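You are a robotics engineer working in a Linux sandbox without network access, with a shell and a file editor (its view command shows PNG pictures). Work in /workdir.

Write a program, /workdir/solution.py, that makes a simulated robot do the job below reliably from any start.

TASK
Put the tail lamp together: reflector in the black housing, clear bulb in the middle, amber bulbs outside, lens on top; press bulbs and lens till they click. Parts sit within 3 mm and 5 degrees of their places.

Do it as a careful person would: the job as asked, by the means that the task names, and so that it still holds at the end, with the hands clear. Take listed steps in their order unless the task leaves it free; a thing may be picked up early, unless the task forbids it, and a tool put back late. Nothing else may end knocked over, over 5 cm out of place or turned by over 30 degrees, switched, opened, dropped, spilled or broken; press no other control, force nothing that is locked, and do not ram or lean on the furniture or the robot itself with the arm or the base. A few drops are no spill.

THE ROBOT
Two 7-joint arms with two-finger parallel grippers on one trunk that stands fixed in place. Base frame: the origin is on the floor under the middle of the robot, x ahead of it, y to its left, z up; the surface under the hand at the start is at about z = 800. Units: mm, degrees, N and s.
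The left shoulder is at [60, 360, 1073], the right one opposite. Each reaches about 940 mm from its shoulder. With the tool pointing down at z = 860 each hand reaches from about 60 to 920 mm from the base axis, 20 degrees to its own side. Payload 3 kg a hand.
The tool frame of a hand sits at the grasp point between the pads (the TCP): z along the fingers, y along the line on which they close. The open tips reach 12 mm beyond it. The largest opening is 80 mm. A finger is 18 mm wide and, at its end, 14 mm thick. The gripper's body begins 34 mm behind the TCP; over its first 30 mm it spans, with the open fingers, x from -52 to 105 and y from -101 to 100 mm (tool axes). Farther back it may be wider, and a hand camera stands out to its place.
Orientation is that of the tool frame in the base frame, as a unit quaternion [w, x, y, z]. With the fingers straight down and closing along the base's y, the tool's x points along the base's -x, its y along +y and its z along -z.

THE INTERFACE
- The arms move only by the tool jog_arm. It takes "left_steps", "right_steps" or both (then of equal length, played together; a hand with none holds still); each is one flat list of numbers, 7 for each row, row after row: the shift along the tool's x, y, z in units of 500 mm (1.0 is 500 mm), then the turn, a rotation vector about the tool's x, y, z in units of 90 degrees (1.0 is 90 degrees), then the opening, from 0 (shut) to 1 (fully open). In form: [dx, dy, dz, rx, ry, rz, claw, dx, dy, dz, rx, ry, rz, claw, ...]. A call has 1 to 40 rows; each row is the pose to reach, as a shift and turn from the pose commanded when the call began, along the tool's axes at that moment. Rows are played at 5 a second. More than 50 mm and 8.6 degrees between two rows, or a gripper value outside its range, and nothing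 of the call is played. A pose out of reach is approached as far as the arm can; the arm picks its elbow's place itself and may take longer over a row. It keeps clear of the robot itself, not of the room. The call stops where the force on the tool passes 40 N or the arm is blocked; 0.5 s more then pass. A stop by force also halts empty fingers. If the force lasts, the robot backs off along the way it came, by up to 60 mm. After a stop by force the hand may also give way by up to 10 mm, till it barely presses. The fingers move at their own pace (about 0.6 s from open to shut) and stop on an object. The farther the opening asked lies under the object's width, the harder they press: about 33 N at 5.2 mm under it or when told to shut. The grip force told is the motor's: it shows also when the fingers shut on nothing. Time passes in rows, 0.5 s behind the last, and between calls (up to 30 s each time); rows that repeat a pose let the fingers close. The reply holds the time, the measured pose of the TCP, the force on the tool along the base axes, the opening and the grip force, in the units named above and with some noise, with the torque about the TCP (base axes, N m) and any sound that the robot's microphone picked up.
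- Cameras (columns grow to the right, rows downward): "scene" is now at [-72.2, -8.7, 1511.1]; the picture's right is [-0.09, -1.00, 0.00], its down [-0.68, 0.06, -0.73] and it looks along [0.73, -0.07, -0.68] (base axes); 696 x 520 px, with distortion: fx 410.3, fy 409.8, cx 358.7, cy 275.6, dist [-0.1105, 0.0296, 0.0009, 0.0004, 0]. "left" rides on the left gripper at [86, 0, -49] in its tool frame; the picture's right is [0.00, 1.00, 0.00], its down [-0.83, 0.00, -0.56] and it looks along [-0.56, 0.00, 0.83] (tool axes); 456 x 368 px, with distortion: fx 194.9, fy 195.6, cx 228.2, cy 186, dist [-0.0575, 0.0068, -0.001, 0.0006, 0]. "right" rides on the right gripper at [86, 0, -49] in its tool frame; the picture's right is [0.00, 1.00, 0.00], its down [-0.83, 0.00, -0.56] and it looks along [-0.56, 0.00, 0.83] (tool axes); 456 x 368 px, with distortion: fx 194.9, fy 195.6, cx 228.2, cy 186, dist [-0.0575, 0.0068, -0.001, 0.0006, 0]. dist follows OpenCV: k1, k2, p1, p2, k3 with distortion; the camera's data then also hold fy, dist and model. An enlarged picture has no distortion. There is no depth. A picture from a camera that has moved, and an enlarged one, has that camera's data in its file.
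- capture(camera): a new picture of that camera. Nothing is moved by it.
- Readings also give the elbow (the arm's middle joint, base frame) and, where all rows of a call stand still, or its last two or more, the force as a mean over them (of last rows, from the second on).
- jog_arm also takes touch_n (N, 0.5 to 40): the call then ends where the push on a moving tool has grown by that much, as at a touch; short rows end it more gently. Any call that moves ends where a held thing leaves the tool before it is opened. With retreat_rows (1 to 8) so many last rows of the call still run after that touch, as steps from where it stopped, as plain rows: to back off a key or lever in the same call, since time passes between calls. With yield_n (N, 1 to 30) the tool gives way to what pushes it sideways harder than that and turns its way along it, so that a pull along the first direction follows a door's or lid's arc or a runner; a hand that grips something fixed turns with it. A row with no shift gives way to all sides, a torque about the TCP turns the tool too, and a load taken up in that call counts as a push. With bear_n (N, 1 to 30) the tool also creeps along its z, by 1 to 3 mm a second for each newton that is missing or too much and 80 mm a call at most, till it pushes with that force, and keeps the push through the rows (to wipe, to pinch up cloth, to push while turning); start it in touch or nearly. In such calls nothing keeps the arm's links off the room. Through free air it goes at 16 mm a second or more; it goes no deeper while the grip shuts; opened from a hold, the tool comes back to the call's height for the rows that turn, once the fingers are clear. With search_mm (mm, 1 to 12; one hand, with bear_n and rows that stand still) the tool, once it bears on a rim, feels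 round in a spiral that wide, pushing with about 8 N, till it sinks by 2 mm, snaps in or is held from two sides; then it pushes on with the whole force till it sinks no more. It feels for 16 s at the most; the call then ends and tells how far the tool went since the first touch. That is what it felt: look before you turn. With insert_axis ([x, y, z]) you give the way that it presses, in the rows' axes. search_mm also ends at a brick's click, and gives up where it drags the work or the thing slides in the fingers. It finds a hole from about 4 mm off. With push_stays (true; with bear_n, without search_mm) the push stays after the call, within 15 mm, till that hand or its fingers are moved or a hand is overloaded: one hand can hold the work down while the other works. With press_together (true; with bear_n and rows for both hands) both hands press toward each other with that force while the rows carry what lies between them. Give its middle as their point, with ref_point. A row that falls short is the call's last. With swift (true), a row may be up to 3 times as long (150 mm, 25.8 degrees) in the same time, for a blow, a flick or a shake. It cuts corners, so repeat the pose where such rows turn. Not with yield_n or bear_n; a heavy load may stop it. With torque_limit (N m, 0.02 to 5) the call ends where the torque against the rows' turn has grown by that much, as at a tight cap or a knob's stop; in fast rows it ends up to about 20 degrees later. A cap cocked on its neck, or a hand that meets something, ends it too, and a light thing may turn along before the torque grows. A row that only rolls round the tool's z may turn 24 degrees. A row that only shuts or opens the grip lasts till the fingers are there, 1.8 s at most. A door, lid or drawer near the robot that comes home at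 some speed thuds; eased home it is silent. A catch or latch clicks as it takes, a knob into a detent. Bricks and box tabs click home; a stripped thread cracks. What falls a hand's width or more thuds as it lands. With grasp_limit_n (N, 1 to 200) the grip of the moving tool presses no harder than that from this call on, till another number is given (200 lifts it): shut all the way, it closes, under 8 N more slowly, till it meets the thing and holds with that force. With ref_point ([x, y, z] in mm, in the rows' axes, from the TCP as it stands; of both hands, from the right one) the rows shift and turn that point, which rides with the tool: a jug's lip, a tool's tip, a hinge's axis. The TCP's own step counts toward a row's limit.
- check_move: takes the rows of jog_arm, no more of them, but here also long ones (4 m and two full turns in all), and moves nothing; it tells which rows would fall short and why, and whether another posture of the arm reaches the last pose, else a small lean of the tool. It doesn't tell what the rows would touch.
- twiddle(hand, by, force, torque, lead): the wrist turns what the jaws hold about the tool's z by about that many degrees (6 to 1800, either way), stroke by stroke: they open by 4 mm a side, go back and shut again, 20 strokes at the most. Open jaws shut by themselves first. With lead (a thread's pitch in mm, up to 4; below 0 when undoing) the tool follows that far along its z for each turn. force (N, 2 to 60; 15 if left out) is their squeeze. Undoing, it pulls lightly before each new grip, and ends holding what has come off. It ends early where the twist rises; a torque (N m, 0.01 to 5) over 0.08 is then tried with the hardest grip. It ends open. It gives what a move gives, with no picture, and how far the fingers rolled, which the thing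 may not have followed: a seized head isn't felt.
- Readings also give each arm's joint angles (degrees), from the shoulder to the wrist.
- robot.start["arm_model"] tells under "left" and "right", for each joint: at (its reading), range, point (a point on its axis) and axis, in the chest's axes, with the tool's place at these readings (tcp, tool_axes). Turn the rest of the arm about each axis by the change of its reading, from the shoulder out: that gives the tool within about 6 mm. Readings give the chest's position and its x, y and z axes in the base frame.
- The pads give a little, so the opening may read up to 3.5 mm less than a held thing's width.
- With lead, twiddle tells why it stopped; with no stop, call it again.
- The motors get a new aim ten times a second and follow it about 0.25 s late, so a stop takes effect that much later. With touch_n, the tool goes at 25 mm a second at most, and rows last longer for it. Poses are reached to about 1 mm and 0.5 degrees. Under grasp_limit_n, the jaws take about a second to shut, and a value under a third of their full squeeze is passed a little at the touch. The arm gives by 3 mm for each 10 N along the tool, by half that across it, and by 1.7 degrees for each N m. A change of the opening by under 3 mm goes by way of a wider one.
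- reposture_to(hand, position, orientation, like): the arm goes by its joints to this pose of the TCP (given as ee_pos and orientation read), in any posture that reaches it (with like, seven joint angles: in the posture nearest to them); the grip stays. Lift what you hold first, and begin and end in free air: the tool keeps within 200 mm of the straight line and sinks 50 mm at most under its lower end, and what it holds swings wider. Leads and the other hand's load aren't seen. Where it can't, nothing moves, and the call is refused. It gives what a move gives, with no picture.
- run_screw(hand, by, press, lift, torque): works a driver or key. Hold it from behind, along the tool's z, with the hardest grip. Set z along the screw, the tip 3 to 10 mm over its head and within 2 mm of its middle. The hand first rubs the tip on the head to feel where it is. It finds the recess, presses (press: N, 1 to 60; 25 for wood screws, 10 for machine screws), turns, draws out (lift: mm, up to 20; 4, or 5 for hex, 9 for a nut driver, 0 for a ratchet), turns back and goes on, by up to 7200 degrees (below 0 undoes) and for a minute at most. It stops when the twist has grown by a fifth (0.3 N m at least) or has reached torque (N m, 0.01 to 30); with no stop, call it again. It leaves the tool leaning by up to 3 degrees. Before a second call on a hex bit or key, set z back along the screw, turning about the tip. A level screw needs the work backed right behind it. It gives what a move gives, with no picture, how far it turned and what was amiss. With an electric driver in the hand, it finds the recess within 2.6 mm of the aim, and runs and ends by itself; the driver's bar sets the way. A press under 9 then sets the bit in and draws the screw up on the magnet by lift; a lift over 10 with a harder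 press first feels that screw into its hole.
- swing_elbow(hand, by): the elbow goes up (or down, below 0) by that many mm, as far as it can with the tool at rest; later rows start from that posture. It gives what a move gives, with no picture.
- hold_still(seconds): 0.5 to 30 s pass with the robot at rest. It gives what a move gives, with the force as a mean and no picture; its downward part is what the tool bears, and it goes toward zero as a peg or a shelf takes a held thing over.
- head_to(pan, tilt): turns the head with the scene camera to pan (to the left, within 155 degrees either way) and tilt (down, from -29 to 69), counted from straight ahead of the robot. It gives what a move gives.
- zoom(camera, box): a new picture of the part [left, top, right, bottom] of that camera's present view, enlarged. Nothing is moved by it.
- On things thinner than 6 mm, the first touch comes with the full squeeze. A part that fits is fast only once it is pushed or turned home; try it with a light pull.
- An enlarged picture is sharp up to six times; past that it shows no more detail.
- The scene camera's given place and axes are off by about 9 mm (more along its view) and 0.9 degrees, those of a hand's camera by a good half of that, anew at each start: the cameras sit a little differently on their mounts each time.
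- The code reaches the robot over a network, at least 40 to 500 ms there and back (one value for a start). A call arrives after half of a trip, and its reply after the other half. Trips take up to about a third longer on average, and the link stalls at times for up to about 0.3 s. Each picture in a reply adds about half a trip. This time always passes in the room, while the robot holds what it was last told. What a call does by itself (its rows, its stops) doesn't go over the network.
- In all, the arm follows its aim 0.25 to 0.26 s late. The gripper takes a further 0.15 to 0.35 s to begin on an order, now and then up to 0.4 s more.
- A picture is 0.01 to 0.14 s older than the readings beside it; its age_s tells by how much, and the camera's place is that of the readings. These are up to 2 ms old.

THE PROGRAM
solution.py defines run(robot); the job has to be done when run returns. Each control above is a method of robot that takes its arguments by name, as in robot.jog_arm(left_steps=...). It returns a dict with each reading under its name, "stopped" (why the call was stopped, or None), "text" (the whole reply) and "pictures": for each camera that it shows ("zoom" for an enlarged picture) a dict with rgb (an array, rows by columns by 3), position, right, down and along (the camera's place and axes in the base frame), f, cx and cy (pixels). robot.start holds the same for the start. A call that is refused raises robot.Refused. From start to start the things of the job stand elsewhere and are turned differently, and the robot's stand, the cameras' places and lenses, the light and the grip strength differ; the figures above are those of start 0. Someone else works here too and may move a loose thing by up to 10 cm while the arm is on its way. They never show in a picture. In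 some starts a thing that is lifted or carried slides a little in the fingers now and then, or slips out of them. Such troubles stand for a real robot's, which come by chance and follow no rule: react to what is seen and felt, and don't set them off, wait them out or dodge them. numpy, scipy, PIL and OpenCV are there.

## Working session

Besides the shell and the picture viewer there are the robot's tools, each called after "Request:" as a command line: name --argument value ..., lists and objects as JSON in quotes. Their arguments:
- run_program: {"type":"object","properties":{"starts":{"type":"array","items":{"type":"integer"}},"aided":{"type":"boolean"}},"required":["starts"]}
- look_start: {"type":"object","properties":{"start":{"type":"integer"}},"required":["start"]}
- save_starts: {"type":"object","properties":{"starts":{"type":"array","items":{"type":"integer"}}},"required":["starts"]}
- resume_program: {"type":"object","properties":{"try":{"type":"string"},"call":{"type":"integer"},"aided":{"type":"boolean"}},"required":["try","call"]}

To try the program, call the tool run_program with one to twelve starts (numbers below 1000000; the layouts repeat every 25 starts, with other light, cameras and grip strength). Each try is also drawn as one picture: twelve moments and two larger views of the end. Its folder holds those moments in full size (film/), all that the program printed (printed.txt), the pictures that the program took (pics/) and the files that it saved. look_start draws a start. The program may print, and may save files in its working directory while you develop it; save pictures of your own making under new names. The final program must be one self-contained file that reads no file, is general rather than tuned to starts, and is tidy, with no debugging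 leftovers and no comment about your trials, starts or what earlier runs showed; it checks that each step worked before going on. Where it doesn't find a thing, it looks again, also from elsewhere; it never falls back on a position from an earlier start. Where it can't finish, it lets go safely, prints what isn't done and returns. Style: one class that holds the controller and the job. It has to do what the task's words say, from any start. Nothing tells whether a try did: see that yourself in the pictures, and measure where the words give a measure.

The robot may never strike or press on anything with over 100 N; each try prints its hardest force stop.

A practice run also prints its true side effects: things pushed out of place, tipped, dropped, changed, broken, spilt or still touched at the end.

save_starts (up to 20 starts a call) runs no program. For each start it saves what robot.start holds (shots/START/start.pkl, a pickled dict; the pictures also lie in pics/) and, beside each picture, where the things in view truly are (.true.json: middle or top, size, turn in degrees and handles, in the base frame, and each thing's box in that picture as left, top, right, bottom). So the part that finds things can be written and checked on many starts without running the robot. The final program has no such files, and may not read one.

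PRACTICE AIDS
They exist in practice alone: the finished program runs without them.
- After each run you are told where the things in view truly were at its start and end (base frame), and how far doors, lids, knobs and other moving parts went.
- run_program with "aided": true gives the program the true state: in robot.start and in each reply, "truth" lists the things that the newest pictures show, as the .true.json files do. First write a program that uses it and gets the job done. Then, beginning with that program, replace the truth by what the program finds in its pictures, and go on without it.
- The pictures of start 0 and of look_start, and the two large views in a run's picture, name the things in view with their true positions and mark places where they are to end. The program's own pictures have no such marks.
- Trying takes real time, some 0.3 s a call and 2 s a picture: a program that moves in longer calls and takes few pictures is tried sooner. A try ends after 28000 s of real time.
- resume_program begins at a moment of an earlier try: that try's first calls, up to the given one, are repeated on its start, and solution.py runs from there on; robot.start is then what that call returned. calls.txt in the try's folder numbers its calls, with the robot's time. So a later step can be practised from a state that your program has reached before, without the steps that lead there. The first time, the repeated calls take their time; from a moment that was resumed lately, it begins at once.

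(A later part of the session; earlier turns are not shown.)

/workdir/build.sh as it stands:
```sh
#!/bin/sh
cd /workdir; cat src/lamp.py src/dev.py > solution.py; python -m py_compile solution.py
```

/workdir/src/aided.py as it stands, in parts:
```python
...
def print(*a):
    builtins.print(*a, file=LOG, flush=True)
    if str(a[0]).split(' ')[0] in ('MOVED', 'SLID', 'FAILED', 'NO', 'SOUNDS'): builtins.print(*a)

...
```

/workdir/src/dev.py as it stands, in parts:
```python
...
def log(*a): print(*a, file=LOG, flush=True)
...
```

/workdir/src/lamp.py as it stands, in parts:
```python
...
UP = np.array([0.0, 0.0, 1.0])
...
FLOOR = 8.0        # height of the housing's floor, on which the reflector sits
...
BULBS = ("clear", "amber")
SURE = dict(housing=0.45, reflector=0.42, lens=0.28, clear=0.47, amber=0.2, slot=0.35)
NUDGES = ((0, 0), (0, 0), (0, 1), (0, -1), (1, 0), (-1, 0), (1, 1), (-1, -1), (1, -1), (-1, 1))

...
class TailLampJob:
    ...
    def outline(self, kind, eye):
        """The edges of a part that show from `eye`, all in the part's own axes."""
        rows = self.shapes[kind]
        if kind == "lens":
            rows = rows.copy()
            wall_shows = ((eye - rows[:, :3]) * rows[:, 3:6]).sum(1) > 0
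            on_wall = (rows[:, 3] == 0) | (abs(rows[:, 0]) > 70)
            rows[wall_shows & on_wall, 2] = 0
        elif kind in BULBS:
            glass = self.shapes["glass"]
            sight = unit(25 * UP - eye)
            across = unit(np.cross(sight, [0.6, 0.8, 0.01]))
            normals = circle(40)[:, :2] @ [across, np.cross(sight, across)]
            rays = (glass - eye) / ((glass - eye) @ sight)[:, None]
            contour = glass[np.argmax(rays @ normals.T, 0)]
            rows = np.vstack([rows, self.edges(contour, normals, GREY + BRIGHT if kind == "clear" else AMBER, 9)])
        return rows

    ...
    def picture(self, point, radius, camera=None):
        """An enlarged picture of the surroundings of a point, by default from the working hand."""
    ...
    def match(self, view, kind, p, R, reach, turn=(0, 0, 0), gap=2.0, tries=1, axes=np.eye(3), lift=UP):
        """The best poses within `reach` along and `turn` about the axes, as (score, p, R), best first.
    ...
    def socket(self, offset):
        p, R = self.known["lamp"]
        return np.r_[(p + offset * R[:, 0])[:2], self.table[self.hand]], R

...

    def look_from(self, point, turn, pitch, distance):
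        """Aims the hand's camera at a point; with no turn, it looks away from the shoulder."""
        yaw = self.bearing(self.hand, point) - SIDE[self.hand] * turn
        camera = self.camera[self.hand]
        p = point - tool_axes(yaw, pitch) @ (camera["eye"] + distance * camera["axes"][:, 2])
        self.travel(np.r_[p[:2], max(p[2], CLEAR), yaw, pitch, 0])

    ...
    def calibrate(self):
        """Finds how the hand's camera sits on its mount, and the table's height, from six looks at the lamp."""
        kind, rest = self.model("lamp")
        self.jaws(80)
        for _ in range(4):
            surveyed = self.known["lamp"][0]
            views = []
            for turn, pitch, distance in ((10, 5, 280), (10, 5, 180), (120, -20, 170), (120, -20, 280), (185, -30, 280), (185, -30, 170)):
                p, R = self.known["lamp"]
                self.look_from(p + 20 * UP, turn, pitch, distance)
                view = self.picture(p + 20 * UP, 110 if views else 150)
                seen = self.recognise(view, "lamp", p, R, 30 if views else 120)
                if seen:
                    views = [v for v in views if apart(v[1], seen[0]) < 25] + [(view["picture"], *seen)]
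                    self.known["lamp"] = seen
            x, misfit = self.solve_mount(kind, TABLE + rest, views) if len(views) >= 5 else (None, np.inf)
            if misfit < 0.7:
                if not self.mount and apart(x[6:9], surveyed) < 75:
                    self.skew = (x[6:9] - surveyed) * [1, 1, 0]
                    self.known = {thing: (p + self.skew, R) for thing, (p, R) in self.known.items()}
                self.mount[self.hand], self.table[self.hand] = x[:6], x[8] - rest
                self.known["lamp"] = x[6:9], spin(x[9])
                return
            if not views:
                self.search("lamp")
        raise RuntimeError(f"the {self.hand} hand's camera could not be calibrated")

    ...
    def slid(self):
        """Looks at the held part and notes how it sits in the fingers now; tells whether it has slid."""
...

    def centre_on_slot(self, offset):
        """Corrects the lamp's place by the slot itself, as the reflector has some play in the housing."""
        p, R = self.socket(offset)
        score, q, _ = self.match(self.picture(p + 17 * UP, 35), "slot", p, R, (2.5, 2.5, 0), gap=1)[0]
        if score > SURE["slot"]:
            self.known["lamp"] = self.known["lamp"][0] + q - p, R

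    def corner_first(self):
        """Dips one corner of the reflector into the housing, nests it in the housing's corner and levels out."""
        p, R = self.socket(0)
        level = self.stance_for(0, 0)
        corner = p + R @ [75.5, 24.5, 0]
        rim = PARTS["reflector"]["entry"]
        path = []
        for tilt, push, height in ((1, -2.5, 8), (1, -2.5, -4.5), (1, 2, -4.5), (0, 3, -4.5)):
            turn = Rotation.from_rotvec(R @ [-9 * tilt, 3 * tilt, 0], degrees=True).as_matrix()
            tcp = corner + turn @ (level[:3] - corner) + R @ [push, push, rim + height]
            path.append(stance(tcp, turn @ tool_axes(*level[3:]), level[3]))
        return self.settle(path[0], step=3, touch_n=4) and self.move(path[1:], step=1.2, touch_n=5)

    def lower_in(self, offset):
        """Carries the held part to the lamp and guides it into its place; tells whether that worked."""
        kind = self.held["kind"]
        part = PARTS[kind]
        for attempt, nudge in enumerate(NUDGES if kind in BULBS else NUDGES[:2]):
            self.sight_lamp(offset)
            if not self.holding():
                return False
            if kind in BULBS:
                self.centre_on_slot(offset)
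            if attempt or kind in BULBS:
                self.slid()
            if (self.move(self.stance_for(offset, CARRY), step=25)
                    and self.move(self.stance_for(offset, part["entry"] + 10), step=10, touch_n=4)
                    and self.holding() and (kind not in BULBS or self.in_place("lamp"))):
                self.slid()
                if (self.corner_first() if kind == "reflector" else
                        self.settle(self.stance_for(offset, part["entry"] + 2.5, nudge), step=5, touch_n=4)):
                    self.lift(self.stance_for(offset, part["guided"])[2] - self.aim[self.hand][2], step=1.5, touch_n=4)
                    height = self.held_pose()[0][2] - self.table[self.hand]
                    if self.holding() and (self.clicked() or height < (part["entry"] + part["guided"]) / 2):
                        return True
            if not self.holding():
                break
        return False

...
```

```bash
cd /workdir && cat > retry.py <<'EOF'
import sys,re
for run in sys.argv[1:]:
    L=open(f'runs/{run}/log.txt').read().split('\n'); start=None; n=0
    for i,l in enumerate(L):
        if l.startswith('> lower_in'): start=i; n=0
        if l.startswith('> sight_lamp'): n+=1
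        if l.startswith('< lower_in') and n>1:
            print('==',run,L[start-1])
            for m in L[start:i+1]:
                if '(6, 6, 0)' in m or 'pic ' in m or m.startswith('<') and 'None' in m: continue
                print(re.sub(r'q47 \S+ \S+','',m)[:150])
EOF
python retry.py 019_start213 017_start108
```

```text
== 019_start213    held [-13.3    0.96  35.39] yaw109.3 198.99412589000173
> lower_in (50)
> sight_lamp (50)
    191.0 r  [780.7, 87.7, 901.5] F [-1.0, 0.2, 0.0] M [0.0, 0.03, -0.04] op 18.9 14.5    
    193.5 r  [740.7, -91.1, 901.6] F [-0.2, -0.3, 0.2] M [0.01, -0.01, -0.01] op 18.9 14.7    
      match reflector (135, 135, 0) (0.67 [ 761.8  -142.    807.69] yaw88.1) tilt0.0 [0.45, 0.41]
> centre_on_slot (50)
      match slot (2.5, 2.5, 0) (0.79 [763.03 -92.01 799.69] yaw88.0) tilt0.0 []
> slid ()
      match amber (1, 2, 0) (0.52 [747.35 -92.45 864.3 ] yaw88.5) tilt0.2 []
      match amber (8, 2, 10) (0.51 [747.85 -92.28 865.47] yaw88.5) tilt0.2 []
      match amber (3, 1, 3) (0.53 [747.04 -92.32 863.25] yaw89.8) tilt0.5 []
< slid False
    196.9 r  [757.9, -91.2, 900.2] F [0.1, 0.0, 0.2] M [0.06, 0.0, 0.0] op 18.9 14.8    
    199.2 r {'touch_n': 4} [756.5, -90.0, 864.9] F [0.2, -0.2, 0.1] M [0.0, 0.01, 0.01] op 18.9 15.1    
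> in_place (lamp)
      match reflector (10, 10, 0) (0.54 [ 761.76 -142.23  807.69] yaw88.0) tilt0.0 [0.11, 0.11]
< in_place True
> slid ()
      match amber (1, 2, 0) (0.53 [763.22 -91.57 827.6 ] yaw87.9) tilt0.1 []
      match amber (8, 2, 10) (0.54 [762.91 -91.49 826.93] yaw87.9) tilt0.1 []
      match amber (3, 1, 3) (0.54 [762.91 -91.49 826.93] yaw87.1) tilt0.1 []
< slid False
    201.5 r {'touch_n': 4} [756.4, -90.3, 856.4] F [1.3, 0.2, 0.0] M [0.0, -0.02, 0.0] op 18.9 15.2    
    203.0 r {'touch_n': 4} [757.3, -89.8, 853.1] F [0.2, -0.1, 0.2] M [-0.02, -0.03, -0.02] op 18.9 15.7  stopped in row 4 (right hand): the force  
> sight_lamp (50)
    204.7 r  [756.4, -90.0, 898.9] F [0.0, -1.2, 1.2] M [0.01, -0.02, -0.01] op 18.9 15.0    
    205.8 r  [741.3, -90.4, 899.8] F [0.5, -0.2, 0.7] M [0.05, 0.01, 0.03] op 18.9 15.5    
      match reflector (135, 135, 0) (0.67 [ 761.8  -142.07  807.69] yaw88.1) tilt0.0 [0.46, 0.42]
> centre_on_slot (50)
      match slot (2.5, 2.5, 0) (0.80 [762.98 -91.93 799.69] yaw88.2) tilt0.0 []
> slid ()
      match amber (1, 2, 0) (0.51 [748.05 -91.26 862.49] yaw87.9) tilt0.4 []
      match amber (8, 2, 10) (0.50 [748.48 -91.23 863.55] yaw87.9) tilt0.4 []
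      match amber (3, 1, 3) (0.52 [747.37 -91.31 861.03] yaw88.8) tilt0.4 []
< slid False
    209.1 r  [754.8, -90.0, 900.9] F [-0.2, 0.2, 0.3] M [-0.01, -0.03, 0.01] op 18.9 15.4    
    211.5 r {'touch_n': 4} [755.0, -89.4, 864.2] F [0.1, -0.6, 0.9] M [0.03, -0.01, -0.01] op 18.9 15.6    
> in_place (lamp)
      match reflector (10, 10, 0) (0.57 [ 761.5  -142.41  807.69] yaw87.9) tilt0.0 [0.08, 0.08]
< in_place True
> slid ()
      match amber (1, 2, 0) (0.54 [761.39 -91.23 826.9 ] yaw87.9) tilt0.1 []
      match amber (8, 2, 10) (0.54 [761.26 -91.21 826.64] yaw87.9) tilt0.1 []
      match amber (3, 1, 3) (0.54 [761.2  -91.21 826.58] yaw88.8) tilt0.1 []
< slid False
    213.6 r {'touch_n': 4} [755.0, -89.5, 857.7] F [-0.4, 0.0, -0.2] M [-0.02, 0.01, 0.03] op 18.9 15.1    
    214.7 r {'touch_n': 4} [756.8, -89.8, 857.2] F [-0.5, 0.3, 0.3] M [-0.02, 0.0, -0.02] op 18.9 15.1    
    215.7 r {'touch_n': 4} [756.6, -90.5, 857.2] F [-0.3, -0.6, 0.3] M [0.01, 0.01, 0.02] op 18.9 15.2    
    217.6 r {'touch_n': 4} [756.9, -91.0, 849.0] F [-1.1, -0.6, -0.8] M [0.01, 0.02, -0.03] op 18.9 14.9    
< lower_in True
== 017_start108    held [-11.86  -0.42  36.31] yaw141.3 216.53475840187411
> lower_in (50)
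    211.4 r  [662.0, 96.7, 900.6] F [0.2, -0.8, 0.6] M [0.0, 0.0, 0.05] op 18.6 14.3    
> sight_lamp (50)
    214.0 r  [698.8, -82.0, 900.0] F [-0.1, 0.8, 0.2] M [0.0, 0.01, 0.01] op 18.6 14.5    
      match reflector (135, 135, 0) (0.68 [ 753.21 -101.98  807.56] yaw139.4) tilt0.0 [0.45, 0.4]
> centre_on_slot (50)
      match slot (2.5, 2.5, 0) (0.76 [715.68 -70.64 799.56] yaw139.4) tilt0.0 []
> slid ()
      match amber (1, 2, 0) (0.65 [702.76 -78.62 862.06] yaw139.4) tilt0.5 []
      match amber (8, 2, 10) (0.66 [702.11 -78.96 860.67] yaw139.4) tilt0.5 []
      match amber (3, 1, 3) (0.67 [702.21 -78.89 860.07] yaw139.8) tilt1.2 []
< slid False
    217.8 r  [708.9, -74.2, 899.7] F [-0.4, -0.5, 0.3] M [-0.02, -0.01, -0.01] op 18.6 14.3    
    220.2 r {'touch_n': 4} [711.0, -74.3, 863.1] F [-0.1, -0.7, -0.6] M [-0.04, 0.01, -0.03] op 18.6 14.7    
> in_place (lamp)
      match reflector (10, 10, 0) (0.60 [ 753.33 -102.23  807.56] yaw139.4) tilt0.0 [0.11, 0.07]
< in_place True
> slid ()
      match amber (1, 2, 0) (0.65 [714.1  -71.13 825.16] yaw139.4) tilt0.5 []
      match amber (8, 2, 10) (0.65 [714.03 -71.16 824.9 ] yaw139.4) tilt0.5 []
      match amber (3, 1, 3) (0.66 [713.9  -71.24 823.52] yaw139.4) tilt1.6 []
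< slid False
    222.9 r {'touch_n': 4} [712.6, -74.0, 855.7] F [-0.3, -0.5, 0.4] M [0.0, 0.02, -0.02] op 18.6 14.0    
    224.0 r {'touch_n': 4} [712.8, -74.3, 856.3] F [-0.3, -0.6, -0.5] M [0.01, 0.0, -0.01] op 18.6 14.1    
    225.1 r {'touch_n': 4} [711.1, -74.2, 857.3] F [0.0, -0.3, 0.7] M [-0.03, -0.01, 0.01] op 18.6 14.1    
    226.2 r {'touch_n': 4} [712.1, -73.5, 857.3] F [-0.5, -0.6, -0.6] M [0.0, -0.01, 0.03] op 18.6 14.7    
    228.2 r {'touch_n': 4} [713.2, -73.3, 852.4] F [-0.7, -0.6, 0.6] M [-0.02, 0.0, -0.01] op 18.6 14.1  stopped in row 6 (right hand): the force  
    229.9 r  [713.4, -75.3, 902.0] F [0.6, -0.6, -0.2] M [-0.02, -0.02, -0.02] op 18.6 14.3    
> sight_lamp (50)
    231.0 r  [699.8, -83.1, 901.4] F [0.1, 0.3, 0.7] M [0.0, -0.01, -0.02] op 18.6 14.3    
      match reflector (135, 135, 0) (0.67 [ 753.46 -102.02  807.56] yaw139.3) tilt0.0 [0.46, 0.32]
> centre_on_slot (50)
      match slot (2.5, 2.5, 0) (0.76 [715.88 -70.55 799.56] yaw139.3) tilt0.0 []
> slid ()
      match amber (1, 2, 0) (0.66 [703.43 -80.25 863.45] yaw139.4) tilt0.1 []
      match amber (8, 2, 10) (0.66 [703.23 -80.4  862.94] yaw139.4) tilt0.1 []
      match amber (3, 1, 3) (0.67 [703.24 -80.32 862.58] yaw139.4) tilt0.7 []
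< slid False
    235.4 r  [711.9, -75.8, 901.7] F [-0.8, 0.1, -0.4] M [-0.03, 0.03, -0.02] op 18.6 14.2    
    237.8 r {'touch_n': 4} [713.0, -74.6, 863.4] F [0.2, -0.4, -0.4] M [-0.03, 0.02, 0.0] op 18.6 14.0    
> in_place (lamp)
      match reflector (10, 10, 0) (0.60 [ 753.48 -102.19  807.56] yaw139.3) tilt0.0 [0.05, 0.05]
< in_place True
> slid ()
      match amber (1, 2, 0) (0.65 [716.5  -71.67 825.46] yaw139.3) tilt0.1 []
      match amber (8, 2, 10) (0.65 [716.24 -71.72 825.09] yaw139.3) tilt0.1 []
      match amber (3, 1, 3) (0.66 [716.02 -71.87 823.47] yaw139.3) tilt1.6 []
< slid False
    240.5 r {'touch_n': 4} [713.5, -74.4, 857.6] F [-0.4, -0.2, 0.7] M [-0.02, 0.01, 0.0] op 18.6 13.7    
    241.7 r {'touch_n': 4} [712.5, -73.4, 857.6] F [-0.2, -0.9, -0.5] M [0.01, 0.0, 0.0] op 18.6 13.8    
    243.6 r {'touch_n': 4} [712.2, -72.4, 849.6] F [0.2, -0.7, 0.3] M [0.01, 0.02, 0.02] op 18.6 13.6    
< lower_in True
```

```bash
cd /workdir && python - <<'EOF'
s=open('src/lamp.py').read()
def rep(a,b):
    global s
    assert s.count(a)==1,(s.count(a),a)
    s=s.replace(a,b)
def between(a,b,new):
    global s
    i=s.index(a); j=s.index(b,i)
    s=s[:i]+new+s[j:]
rep('((1, -2.5, 8), (1, -2.5, -4.5), (1, 2, -4.5), (0, 3, -4.5))','((1, -4.5, 8), (1, -4.5, -4.5), (1, 2, -4.5), (0, 3.5, -4.5))')
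between('    def centre_on_slot','    def corner_first','''    def correct_lamp(self, kind, p, radius, reach, sure):
        """Corrects the lamp's place by one of its parts, looked at from close by."""
        lamp, R = self.known["lamp"]
        score, q, _ = self.match(self.picture(p + 20 * UP, radius), kind, p, R, (reach, reach, 0), gap=1.2)[0]
        if score > sure:
            self.known["lamp"] = lamp + q - p, R

''')
rep('''                self.centre_on_slot(offset)
''','''                self.correct_lamp("slot", self.socket(offset)[0], 35, 2.5, SURE["slot"])
''')
rep('''                self.slid()
                if (self.corner_first()''','''                if kind == "lens":
                    self.correct_lamp("reflector", self.socket(0)[0] + FLOOR * UP, 110, 5, SURE["through_lens"])
                self.slid()
                if (self.corner_first()''')
rep('slot=0.35)','slot=0.35, through_lens=0.17)')
rep('''    def look_from(self, point, turn, pitch, distance):
        """Aims the hand's camera at a point; with no turn, it looks away from the shoulder."""''','''    def look_from(self, point, turn, pitch, distance, aside=0):
        """Aims the hand's camera at a point, or beside it; with no turn, it looks away from the shoulder."""''')
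rep('''(camera["eye"] + distance * camera["axes"][:, 2])''','''(camera["eye"] + camera["axes"] @ [aside, 0, distance])''')
rep('''            for turn, pitch, distance in ((10, 5, 280), (10, 5, 180), (120, -20, 170), (120, -20, 280), (185, -30, 280), (185, -30, 170)):
                p, R = self.known["lamp"]
                self.look_from(p + 20 * UP, turn, pitch, distance)
''','''            for look in LOOKS:
                p, R = self.known["lamp"]
                self.look_from(p + 20 * UP, *look)
''')
rep('if len(views) >= 5 else','if len(views) >= len(LOOKS) - 1 else')
rep('from six looks at the lamp','from several looks at the lamp')
rep('''NUDGES = (''','''# Turn, pitch, distance and side step of the looks that calibrate a hand's camera.
LOOKS = ((10, 5, 280, 0), (10, 5, 220, 90), (10, 5, 220, -90), (120, -20, 170, 0), (120, -20, 280, 130),
         (120, -20, 280, -130), (185, -30, 280, 0), (185, -30, 170, 0))
NUDGES = (''')
open('src/lamp.py','w').write(s)
EOF
sed -i 's/centre_on_slot/correct_lamp/' src/dev.py; ./build.sh
```

```text
(no output)
```

Request:
run_program --starts '[212,205,217,218,219,220,221,222,223,224]' --aided true

```text
start 212: the program ran to its end; ended at 406 s after 223 calls; force stops 0; side effects: none; picture: runs/020_start212/film.png
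truly, at the start (base frame, mm): tail lamp housing middle [731.0, -150.0, 812.0], turned 73.0 degrees; lamp reflector middle [647.0, 31.0, 813.0], turned -95.0 degrees; amber bulb middle [740.0, 38.0, 830.0], turned -95.0 degrees; clear bulb middle [736.0, -6.0, 830.0], turned -95.0 degrees; amber bulb middle [745.0, 81.0, 830.0], turned -95.0 degrees; tail lamp lens middle [605.0, -242.0, 815.0], turned 71.0 degrees; bulb block middle [740.0, 38.0, 809.0], turned -95.0 degrees; vice jaw middle [950.0, 144.0, 868.0], slid to 36.0 (shut 0.0, open 60.0); vice handle middle [950.0, 153.0, 852.0], turned to 3240.0 degrees (shut 0.0, open 5400.0); long engine bolt middle [839.0, -110.0, 808.0], turned -80.0 degrees; used spark plug middle [840.0, -251.0, 810.0], turned -102.0 degrees
truly, at the end (base frame, mm): tail lamp housing middle [731.0, -143.0, 812.0], turned 73.0 degrees; lamp reflector middle [730.0, -142.0, 821.0], turned -107.0 degrees; amber bulb middle [716.0, -190.0, 829.0], turned -108.0 degrees; clear bulb middle [731.0, -143.0, 829.0], turned -108.0 degrees; amber bulb middle [746.0, -95.0, 829.0], turned -107.0 degrees; tail lamp lens middle [731.0, -143.0, 840.0], turned 73.0 degrees
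truly, parts that move: vice jaw slides from 0 (shut) to 60 (open) mm: 36 at the start, 36 to 36 on the way, 36 at the end; vice handle turns from 0 (shut) to 5400 (open) degrees: 3240 at the start, 3240 to 3240 on the way, 3240 at the end; battery pack latch turns from 0 (shut) to 14 (open) degrees: -0 at the start, -0 to -0 on the way, -0 at the end; spark plug tester button slides from 0 (shut) to 3 (open) mm: -0 at the start, -0 to -0 on the way, -0 at the end; contact arm of the spark plug tester turns from 0 (shut) to 108 (open) degrees: 108 at the start, 108 to 108 on the way, 108 at the end
The tail lamp is together.
['STOP stopped in row 7 (right hand): the held thing left the tool; the commanded pose ', 'search reflector', 'retry reflector', 'slid reflector', 'slid lens'] t=406 cpu=44 pics=71

start 205: the program ran to its end; ended at 307 s after 212 calls; force stops 0; side effects: none; picture: runs/020_start205/film.png
truly, at the start (base frame, mm): tail lamp housing middle [746.0, -209.0, 812.0], turned -87.0 degrees; lamp reflector middle [658.0, -98.0, 813.0], turned 92.0 degrees; amber bulb middle [779.0, -35.0, 830.0], turned -94.0 degrees; clear bulb middle [776.0, -79.0, 830.0], turned -94.0 degrees; amber bulb middle [783.0, 9.0, 830.0], turned -94.0 degrees; tail lamp lens middle [659.0, -407.0, 815.0], turned -103.0 degrees; bulb block middle [779.0, -35.0, 809.0], turned -94.0 degrees; vice jaw middle [950.0, 44.0, 868.0], slid to 36.0 (shut 0.0, open 60.0); vice handle middle [950.0, 53.0, 852.0], turned to 3240.0 degrees (shut 0.0, open 5400.0); long engine bolt middle [839.0, -210.0, 808.0], turned -80.0 degrees; used spark plug middle [840.0, -351.0, 810.0], turned -102.0 degrees
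truly, at the end (base frame, mm): tail lamp housing middle [742.0, -205.0, 812.0], turned -87.0 degrees; lamp reflector middle [742.0, -204.0, 821.0], turned 93.0 degrees; amber bulb middle [744.0, -254.0, 829.0], turned -88.0 degrees; clear bulb middle [742.0, -205.0, 829.0], turned -87.0 degrees; amber bulb middle [739.0, -155.0, 829.0], turned -87.0 degrees; tail lamp lens middle [742.0, -205.0, 840.0], turned -87.0 degrees
truly, parts that move: vice jaw slides from 0 (shut) to 60 (open) mm: 36 at the start, 36 to 36 on the way, 36 at the end; vice handle turns from 0 (shut) to 5400 (open) degrees: 3240 at the start, 3240 to 3240 on the way, 3240 at the end; battery pack latch turns from 0 (shut) to 14 (open) degrees: -0 at the start, -0 to -0 on the way, -0 at the end; spark plug tester button slides from 0 (shut) to 3 (open) mm: -0 at the start, -0 to -0 on the way, -0 at the end; contact arm of the spark plug tester turns from 0 (shut) to 108 (open) degrees: 108 at the start, 108 to 108 on the way, 108 at the end
The tail lamp is together.
[] t=307 cpu=49 pics=65

start 217: the program ran to its end; ended at 270 s after 191 calls; force stops 0; side effects: none; picture: runs/020_start217/film.png
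truly, at the start (base frame, mm): tail lamp housing middle [732.0, -266.0, 812.0], turned -107.0 degrees; lamp reflector middle [603.0, -90.0, 813.0], turned -84.0 degrees; amber bulb middle [764.0, -56.0, 830.0], turned -79.0 degrees; clear bulb middle [773.0, -99.0, 830.0], turned -79.0 degrees; amber bulb middle [756.0, -13.0, 830.0], turned -79.0 degrees; tail lamp lens middle [575.0, -269.0, 815.0], turned 91.0 degrees; bulb block middle [764.0, -56.0, 809.0], turned -79.0 degrees; new spark plug middle [840.0, -403.0, 810.0], turned -82.0 degrees; used spark plug middle [840.0, -351.0, 810.0], turned -102.0 degrees; blue rag middle [866.0, -492.0, 803.0], its own corners [[794.0, -436.0, 803.0], [814.0, -564.0, 803.0], [940.0, -548.0, 805.0], [921.0, -420.0, 804.0]], 100% lying open
truly, at the end (base frame, mm): tail lamp housing middle [731.0, -262.0, 812.0], turned -107.0 degrees; lamp reflector middle [731.0, -262.0, 821.0], turned -107.0 degrees; amber bulb middle [717.0, -310.0, 829.0], turned -107.0 degrees; clear bulb middle [731.0, -262.0, 829.0], turned -107.0 degrees; amber bulb middle [746.0, -214.0, 829.0], turned -107.0 degrees; tail lamp lens middle [731.0, -262.0, 840.0], turned 73.0 degrees
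truly, parts that move: spark plug tester button slides from 0 (shut) to 3 (open) mm: -0 at the start, -0 to -0 on the way, -0 at the end; vice jaw slides from 0 (shut) to 60 (open) mm: 36 at the start, 36 to 36 on the way, 36 at the end; vice handle turns from 0 (shut) to 5400 (open) degrees: 3240 at the start, 3240 to 3240 on the way, 3240 at the end; contact arm of the spark plug tester turns from 0 (shut) to 108 (open) degrees: 108 at the start, 108 to 108 on the way, 108 at the end
The tail lamp is together.
[] t=270 cpu=40 pics=63

start 218: the program ran to its end; ended at 317 s after 242 calls; force stops 0; side effects: none; picture: runs/020_start218/film.png
truly, at the start (base frame, mm): tail lamp housing middle [732.0, -165.0, 812.0], turned -84.0 degrees; lamp reflector middle [628.0, 35.0, 813.0], turned -86.0 degrees; amber bulb middle [710.0, 68.0, 830.0], turned -92.0 degrees; clear bulb middle [709.0, 24.0, 830.0], turned -92.0 degrees; amber bulb middle [711.0, 112.0, 830.0], turned -92.0 degrees; tail lamp lens middle [614.0, -250.0, 815.0], turned -71.0 degrees; bulb block middle [710.0, 68.0, 809.0], turned -92.0 degrees; used spark plug middle [840.0, -251.0, 810.0], turned -102.0 degrees; new spark plug middle [840.0, -303.0, 810.0], turned -82.0 degrees; long engine bolt middle [839.0, -110.0, 808.0], turned -80.0 degrees; vice jaw middle [950.0, 144.0, 868.0], slid to 36.0 (shut 0.0, open 60.0); vice handle middle [950.0, 153.0, 852.0], turned to 3240.0 degrees (shut 0.0, open 5400.0); blue rag middle [866.0, -392.0, 803.0], its own corners [[794.0, -336.0, 803.0], [814.0, -464.0, 803.0], [940.0, -448.0, 805.0], [921.0, -320.0, 804.0]], 100% lying open; wire brush middle [930.0, -200.0, 820.0], turned -87.0 degrees; battery pack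 latch middle [844.0, -500.0, 831.0], turned to -0.0 degrees (shut 0.0, open 14.0)
truly, at the end (base frame, mm): tail lamp housing middle [721.0, -157.0, 812.0], turned -83.0 degrees; lamp reflector middle [722.0, -158.0, 821.0], turned -83.0 degrees; amber bulb middle [728.0, -207.0, 829.0], turned -82.0 degrees; clear bulb middle [721.0, -157.0, 829.0], turned -83.0 degrees; amber bulb middle [715.0, -108.0, 829.0], turned -82.0 degrees; tail lamp lens middle [721.0, -157.0, 840.0], turned -82.0 degrees
truly, parts that move: vice jaw slides from 0 (shut) to 60 (open) mm: 36 at the start, 36 to 36 on the way, 36 at the end; vice handle turns from 0 (shut) to 5400 (open) degrees: 3240 at the start, 3240 to 3240 on the way, 3240 at the end; battery pack latch turns from 0 (shut) to 14 (open) degrees: -0 at the start, -0 to -0 on the way, -0 at the end; spark plug tester button slides from 0 (shut) to 3 (open) mm: -0 at the start, -0 to -0 on the way, -0 at the end; contact arm of the spark plug tester turns from 0 (shut) to 108 (open) degrees: 108 at the start, 108 to 108 on the way, 108 at the end
The tail lamp is together.
['retry reflector', 'slid reflector', 'search reflector', 'search lens', 'slid lens'] t=317 cpu=48 pics=76

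start 219: the program ran to its end; ended at 386 s after 242 calls; force stops 0; side effects: none; picture: runs/020_start219/film.png
truly, at the start (base frame, mm): tail lamp housing middle [754.0, -105.0, 812.0], turned -102.0 degrees; lamp reflector middle [644.0, 70.0, 813.0], turned -76.0 degrees; amber bulb middle [752.0, 77.0, 830.0], turned -104.0 degrees; clear bulb middle [741.0, 34.0, 830.0], turned -104.0 degrees; amber bulb middle [763.0, 119.0, 830.0], turned -104.0 degrees; tail lamp lens middle [642.0, -114.0, 815.0], turned -86.0 degrees; new spark plug middle [890.0, -253.0, 810.0], turned -82.0 degrees; used spark plug middle [890.0, -201.0, 810.0], turned -102.0 degrees; bulb block middle [752.0, 77.0, 809.0], turned -104.0 degrees
truly, at the end (base frame, mm): tail lamp housing middle [751.0, -100.0, 812.0], turned -102.0 degrees; lamp reflector middle [751.0, -100.0, 821.0], turned -102.0 degrees; amber bulb middle [741.0, -149.0, 829.0], turned -101.0 degrees; clear bulb middle [751.0, -100.0, 829.0], turned -102.0 degrees; amber bulb middle [762.0, -51.0, 829.0], turned -104.0 degrees; tail lamp lens middle [751.0, -100.0, 840.0], turned -102.0 degrees
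truly, parts that move: battery pack latch turns from 0 (shut) to 14 (open) degrees: -0 at the start, -0 to -0 on the way, -0 at the end; vice jaw slides from 0 (shut) to 60 (open) mm: 36 at the start, 36 to 36 on the way, 36 at the end; vice handle turns from 0 (shut) to 5400 (open) degrees: 3240 at the start, 3240 to 3240 on the way, 3240 at the end; contact arm of the spark plug tester turns from 0 (shut) to 108 (open) degrees: 108 at the start, 108 to 108 on the way, 108 at the end
The tail lamp is together.
['slid amber', 'search lens', 'STOP stopped in row 7 (right hand): the held thing left the tool; the commanded pose ', 'search lens'] t=386 cpu=81 pics=78

start 220: the program ran to its end; ended at 364 s after 228 calls; force stops 0; side effects: none; picture: runs/020_start220/film.png
truly, at the start (base frame, mm): tail lamp housing middle [737.0, -247.0, 812.0], turned -85.0 degrees; lamp reflector middle [600.0, -83.0, 813.0], turned -91.0 degrees; amber bulb middle [724.0, -76.0, 830.0], turned -105.0 degrees; clear bulb middle [713.0, -118.0, 830.0], turned -105.0 degrees; amber bulb middle [735.0, -33.0, 830.0], turned -105.0 degrees; tail lamp lens middle [639.0, -270.0, 815.0], turned -97.0 degrees; used spark plug middle [840.0, -351.0, 810.0], turned -102.0 degrees; new spark plug middle [840.0, -403.0, 810.0], turned -82.0 degrees; long engine bolt middle [839.0, -210.0, 808.0], turned -80.0 degrees; bulb block middle [724.0, -76.0, 809.0], turned -105.0 degrees; blue rag middle [866.0, -492.0, 803.0], its own corners [[794.0, -436.0, 803.0], [814.0, -564.0, 803.0], [940.0, -548.0, 805.0], [921.0, -420.0, 804.0]], 100% lying open
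truly, at the end (base frame, mm): tail lamp housing middle [733.0, -244.0, 812.0], turned -85.0 degrees; lamp reflector middle [733.0, -245.0, 821.0], turned -85.0 degrees; amber bulb middle [738.0, -294.0, 829.0], turned -85.0 degrees; amber bulb middle [729.0, -195.0, 829.0], turned -84.0 degrees; tail lamp lens middle [733.0, -244.0, 840.0], turned -85.0 degrees
truly, parts that move: battery pack latch turns from 0 (shut) to 14 (open) degrees: -0 at the start, -0 to -0 on the way, -0 at the end; spark plug tester button slides from 0 (shut) to 3 (open) mm: -0 at the start, -0 to -0 on the way, -0 at the end; vice jaw slides from 0 (shut) to 60 (open) mm: 36 at the start, 36 to 36 on the way, 36 at the end; vice handle turns from 0 (shut) to 5400 (open) degrees: 3240 at the start, 3240 to 3240 on the way, 3240 at the end; contact arm of the spark plug tester turns from 0 (shut) to 108 (open) degrees: 108 at the start, 108 to 108 on the way, 108 at the end
The tail lamp is together.
['slid amber', 'STOP stopped in row 7 (right hand): the held thing left the tool; the commanded pose ', 'search lens'] t=364 cpu=50 pics=70

start 221: the program ran to its end; ended at 329 s after 230 calls; force stops 0; side effects: none; picture: runs/020_start221/film.png
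truly, at the start (base frame, mm): tail lamp housing middle [711.0, -161.0, 812.0], turned -80.0 degrees; lamp reflector middle [631.0, 87.0, 813.0], turned 81.0 degrees; amber bulb middle [770.0, 109.0, 830.0], turned -88.0 degrees; clear bulb middle [772.0, 65.0, 830.0], turned -88.0 degrees; amber bulb middle [769.0, 153.0, 830.0], turned -88.0 degrees; tail lamp lens middle [590.0, -143.0, 815.0], turned -83.0 degrees; bulb block middle [770.0, 109.0, 809.0], turned -88.0 degrees; vice jaw middle [950.0, 194.0, 868.0], slid to 36.0 (shut 0.0, open 60.0); vice handle middle [950.0, 203.0, 852.0], turned to 3240.0 degrees (shut 0.0, open 5400.0); long engine bolt middle [839.0, -60.0, 808.0], turned -80.0 degrees
truly, at the end (base frame, mm): tail lamp housing middle [707.0, -159.0, 812.0], turned -80.0 degrees; lamp reflector middle [708.0, -159.0, 821.0], turned 100.0 degrees; amber bulb middle [715.0, -208.0, 829.0], turned -79.0 degrees; clear bulb middle [707.0, -159.0, 829.0], turned -80.0 degrees; amber bulb middle [699.0, -109.0, 829.0], turned -80.0 degrees; tail lamp lens middle [707.0, -159.0, 840.0], turned -80.0 degrees
truly, parts that move: vice jaw slides from 0 (shut) to 60 (open) mm: 36 at the start, 36 to 36 on the way, 36 at the end; vice handle turns from 0 (shut) to 5400 (open) degrees: 3240 at the start, 3240 to 3240 on the way, 3240 at the end; battery pack latch turns from 0 (shut) to 14 (open) degrees: -0 at the start, -0 to -0 on the way, -0 at the end; contact arm of the spark plug tester turns from 0 (shut) to 108 (open) degrees: 108 at the start, 108 to 108 on the way, 108 at the end
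The tail lamp is together.
['slid clear'] t=329 cpu=46 pics=71

start 222: the program ran to its end; ended at 282 s after 218 calls; force stops 0; side effects: none; picture: runs/020_start222/film.png
truly, at the start (base frame, mm): tail lamp housing middle [722.0, -177.0, 812.0], turned -78.0 degrees; lamp reflector middle [596.0, 24.0, 813.0], turned -103.0 degrees; amber bulb middle [714.0, 34.0, 830.0], turned -108.0 degrees; clear bulb middle [701.0, -8.0, 830.0], turned -108.0 degrees; amber bulb middle [728.0, 75.0, 830.0], turned -108.0 degrees; tail lamp lens middle [606.0, -170.0, 815.0], turned -103.0 degrees; bulb block middle [714.0, 34.0, 809.0], turned -108.0 degrees; vice jaw middle [950.0, 144.0, 868.0], slid to 36.0 (shut 0.0, open 60.0); vice handle middle [950.0, 153.0, 852.0], turned to 3240.0 degrees (shut 0.0, open 5400.0)
truly, at the end (base frame, mm): tail lamp housing middle [716.0, -170.0, 812.0], turned -78.0 degrees; lamp reflector middle [716.0, -170.0, 821.0], turned -78.0 degrees; amber bulb middle [726.0, -219.0, 829.0], turned -77.0 degrees; clear bulb middle [716.0, -170.0, 829.0], turned -79.0 degrees; amber bulb middle [705.0, -121.0, 829.0], turned -78.0 degrees; tail lamp lens middle [716.0, -170.0, 840.0], turned -77.0 degrees
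truly, parts that move: vice jaw slides from 0 (shut) to 60 (open) mm: 36 at the start, 36 to 36 on the way, 36 at the end; vice handle turns from 0 (shut) to 5400 (open) degrees: 3240 at the start, 3240 to 3240 on the way, 3240 at the end; battery pack latch turns from 0 (shut) to 14 (open) degrees: -0 at the start, -0 to -0 on the way, -0 at the end; spark plug tester button slides from 0 (shut) to 3 (open) mm: -0 at the start, -0 to -0 on the way, -0 at the end; contact arm of the spark plug tester turns from 0 (shut) to 108 (open) degrees: 108 at the start, 108 to 108 on the way, 108 at the end
The tail lamp is together.
['retry reflector', 'slid reflector'] t=282 cpu=41 pics=66

start 223: the program ran to its end; ended at 352 s after 240 calls; force stops 0; side effects: none; picture: runs/020_start223/film.png
truly, at the start (base frame, mm): tail lamp housing middle [769.0, -21.0, 812.0], turned -80.0 degrees; lamp reflector middle [643.0, 105.0, 813.0], turned -113.0 degrees; amber bulb middle [772.0, 156.0, 830.0], turned -59.0 degrees; clear bulb middle [795.0, 118.0, 830.0], turned -59.0 degrees; amber bulb middle [749.0, 193.0, 830.0], turned -59.0 degrees; tail lamp lens middle [636.0, -131.0, 815.0], turned -97.0 degrees; bulb block middle [772.0, 156.0, 809.0], turned -59.0 degrees; new spark plug middle [890.0, -203.0, 810.0], turned -82.0 degrees; used spark plug middle [890.0, -151.0, 810.0], turned -102.0 degrees
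truly, at the end (base frame, mm): tail lamp housing middle [761.0, -16.0, 812.0], turned -79.0 degrees; lamp reflector middle [761.0, -15.0, 821.0], turned -79.0 degrees; amber bulb middle [771.0, -65.0, 829.0], turned -78.0 degrees; clear bulb middle [761.0, -16.0, 829.0], turned -78.0 degrees; amber bulb middle [751.0, 33.0, 829.0], turned -78.0 degrees; tail lamp lens middle [761.0, -16.0, 840.0], turned -79.0 degrees
truly, parts that move: battery pack latch turns from 0 (shut) to 14 (open) degrees: -0 at the start, -0 to -0 on the way, -0 at the end; contact arm of the spark plug tester turns from 0 (shut) to 108 (open) degrees: 108 at the start, 108 to 108 on the way, 108 at the end; vice jaw slides from 0 (shut) to 60 (open) mm: 36 at the start, 36 to 36 on the way, 36 at the end; vice handle turns from 0 (shut) to 5400 (open) degrees: 3240 at the start, 3240 to 3240 on the way, 3240 at the end; spark plug tester button slides from 0 (shut) to 3 (open) mm: -0 at the start, -0 to -0 on the way, -0 at the end
The tail lamp is together.
['retry reflector', 'slid reflector'] t=352 cpu=47 pics=74

start 224: the program ran to its end; ended at 500 s after 322 calls; force stops 0; side effects: none; picture: runs/020_start224/film.png
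truly, at the start (base frame, mm): tail lamp housing middle [657.0, -117.0, 812.0], turned -96.0 degrees; lamp reflector middle [538.0, 17.0, 813.0], turned -123.0 degrees; amber bulb middle [657.0, 56.0, 830.0], turned -96.0 degrees; clear bulb middle [652.0, 12.0, 830.0], turned -96.0 degrees; amber bulb middle [662.0, 99.0, 830.0], turned -96.0 degrees; tail lamp lens middle [571.0, -302.0, 815.0], turned 103.0 degrees; vice jaw middle [850.0, 144.0, 868.0], slid to 36.0 (shut 0.0, open 60.0); vice handle middle [850.0, 153.0, 852.0], turned to 3240.0 degrees (shut 0.0, open 5400.0); bulb block middle [657.0, 56.0, 809.0], turned -96.0 degrees; long engine bolt middle [739.0, -110.0, 808.0], turned -80.0 degrees; used spark plug middle [740.0, -251.0, 810.0], turned -102.0 degrees; new spark plug middle [740.0, -303.0, 810.0], turned -82.0 degrees; wire brush middle [830.0, -200.0, 820.0], turned -87.0 degrees
truly, at the end (base frame, mm): tail lamp housing middle [646.0, -100.0, 812.0], turned -94.0 degrees; lamp reflector middle [646.0, -100.0, 821.0], turned -94.0 degrees; amber bulb middle [642.0, -150.0, 829.0], turned -94.0 degrees; clear bulb middle [646.0, -100.0, 829.0], turned -94.0 degrees; amber bulb middle [649.0, -50.0, 829.0], turned -94.0 degrees; tail lamp lens middle [646.0, -100.0, 840.0], turned 86.0 degrees
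truly, parts that move: vice jaw slides from 0 (shut) to 60 (open) mm: 36 at the start, 36 to 36 on the way, 36 at the end; vice handle turns from 0 (shut) to 5400 (open) degrees: 3240 at the start, 3240 to 3240 on the way, 3240 at the end; battery pack latch turns from 0 (shut) to 14 (open) degrees: -0 at the start, -0 to -0 on the way, -0 at the end; spark plug tester button slides from 0 (shut) to 3 (open) mm: -0 at the start, -0 to -0 on the way, -0 at the end; contact arm of the spark plug tester turns from 0 (shut) to 108 (open) degrees: 108 at the start, 108 to 108 on the way, 108 at the end
The tail lamp is together.
['slid reflector', 'retry reflector', 'slid reflector', 'search reflector', 'retry reflector', 'search reflector', 'slid reflector', 'retry reflector', 'slid reflector'] t=500 cpu=108 pics=88
```

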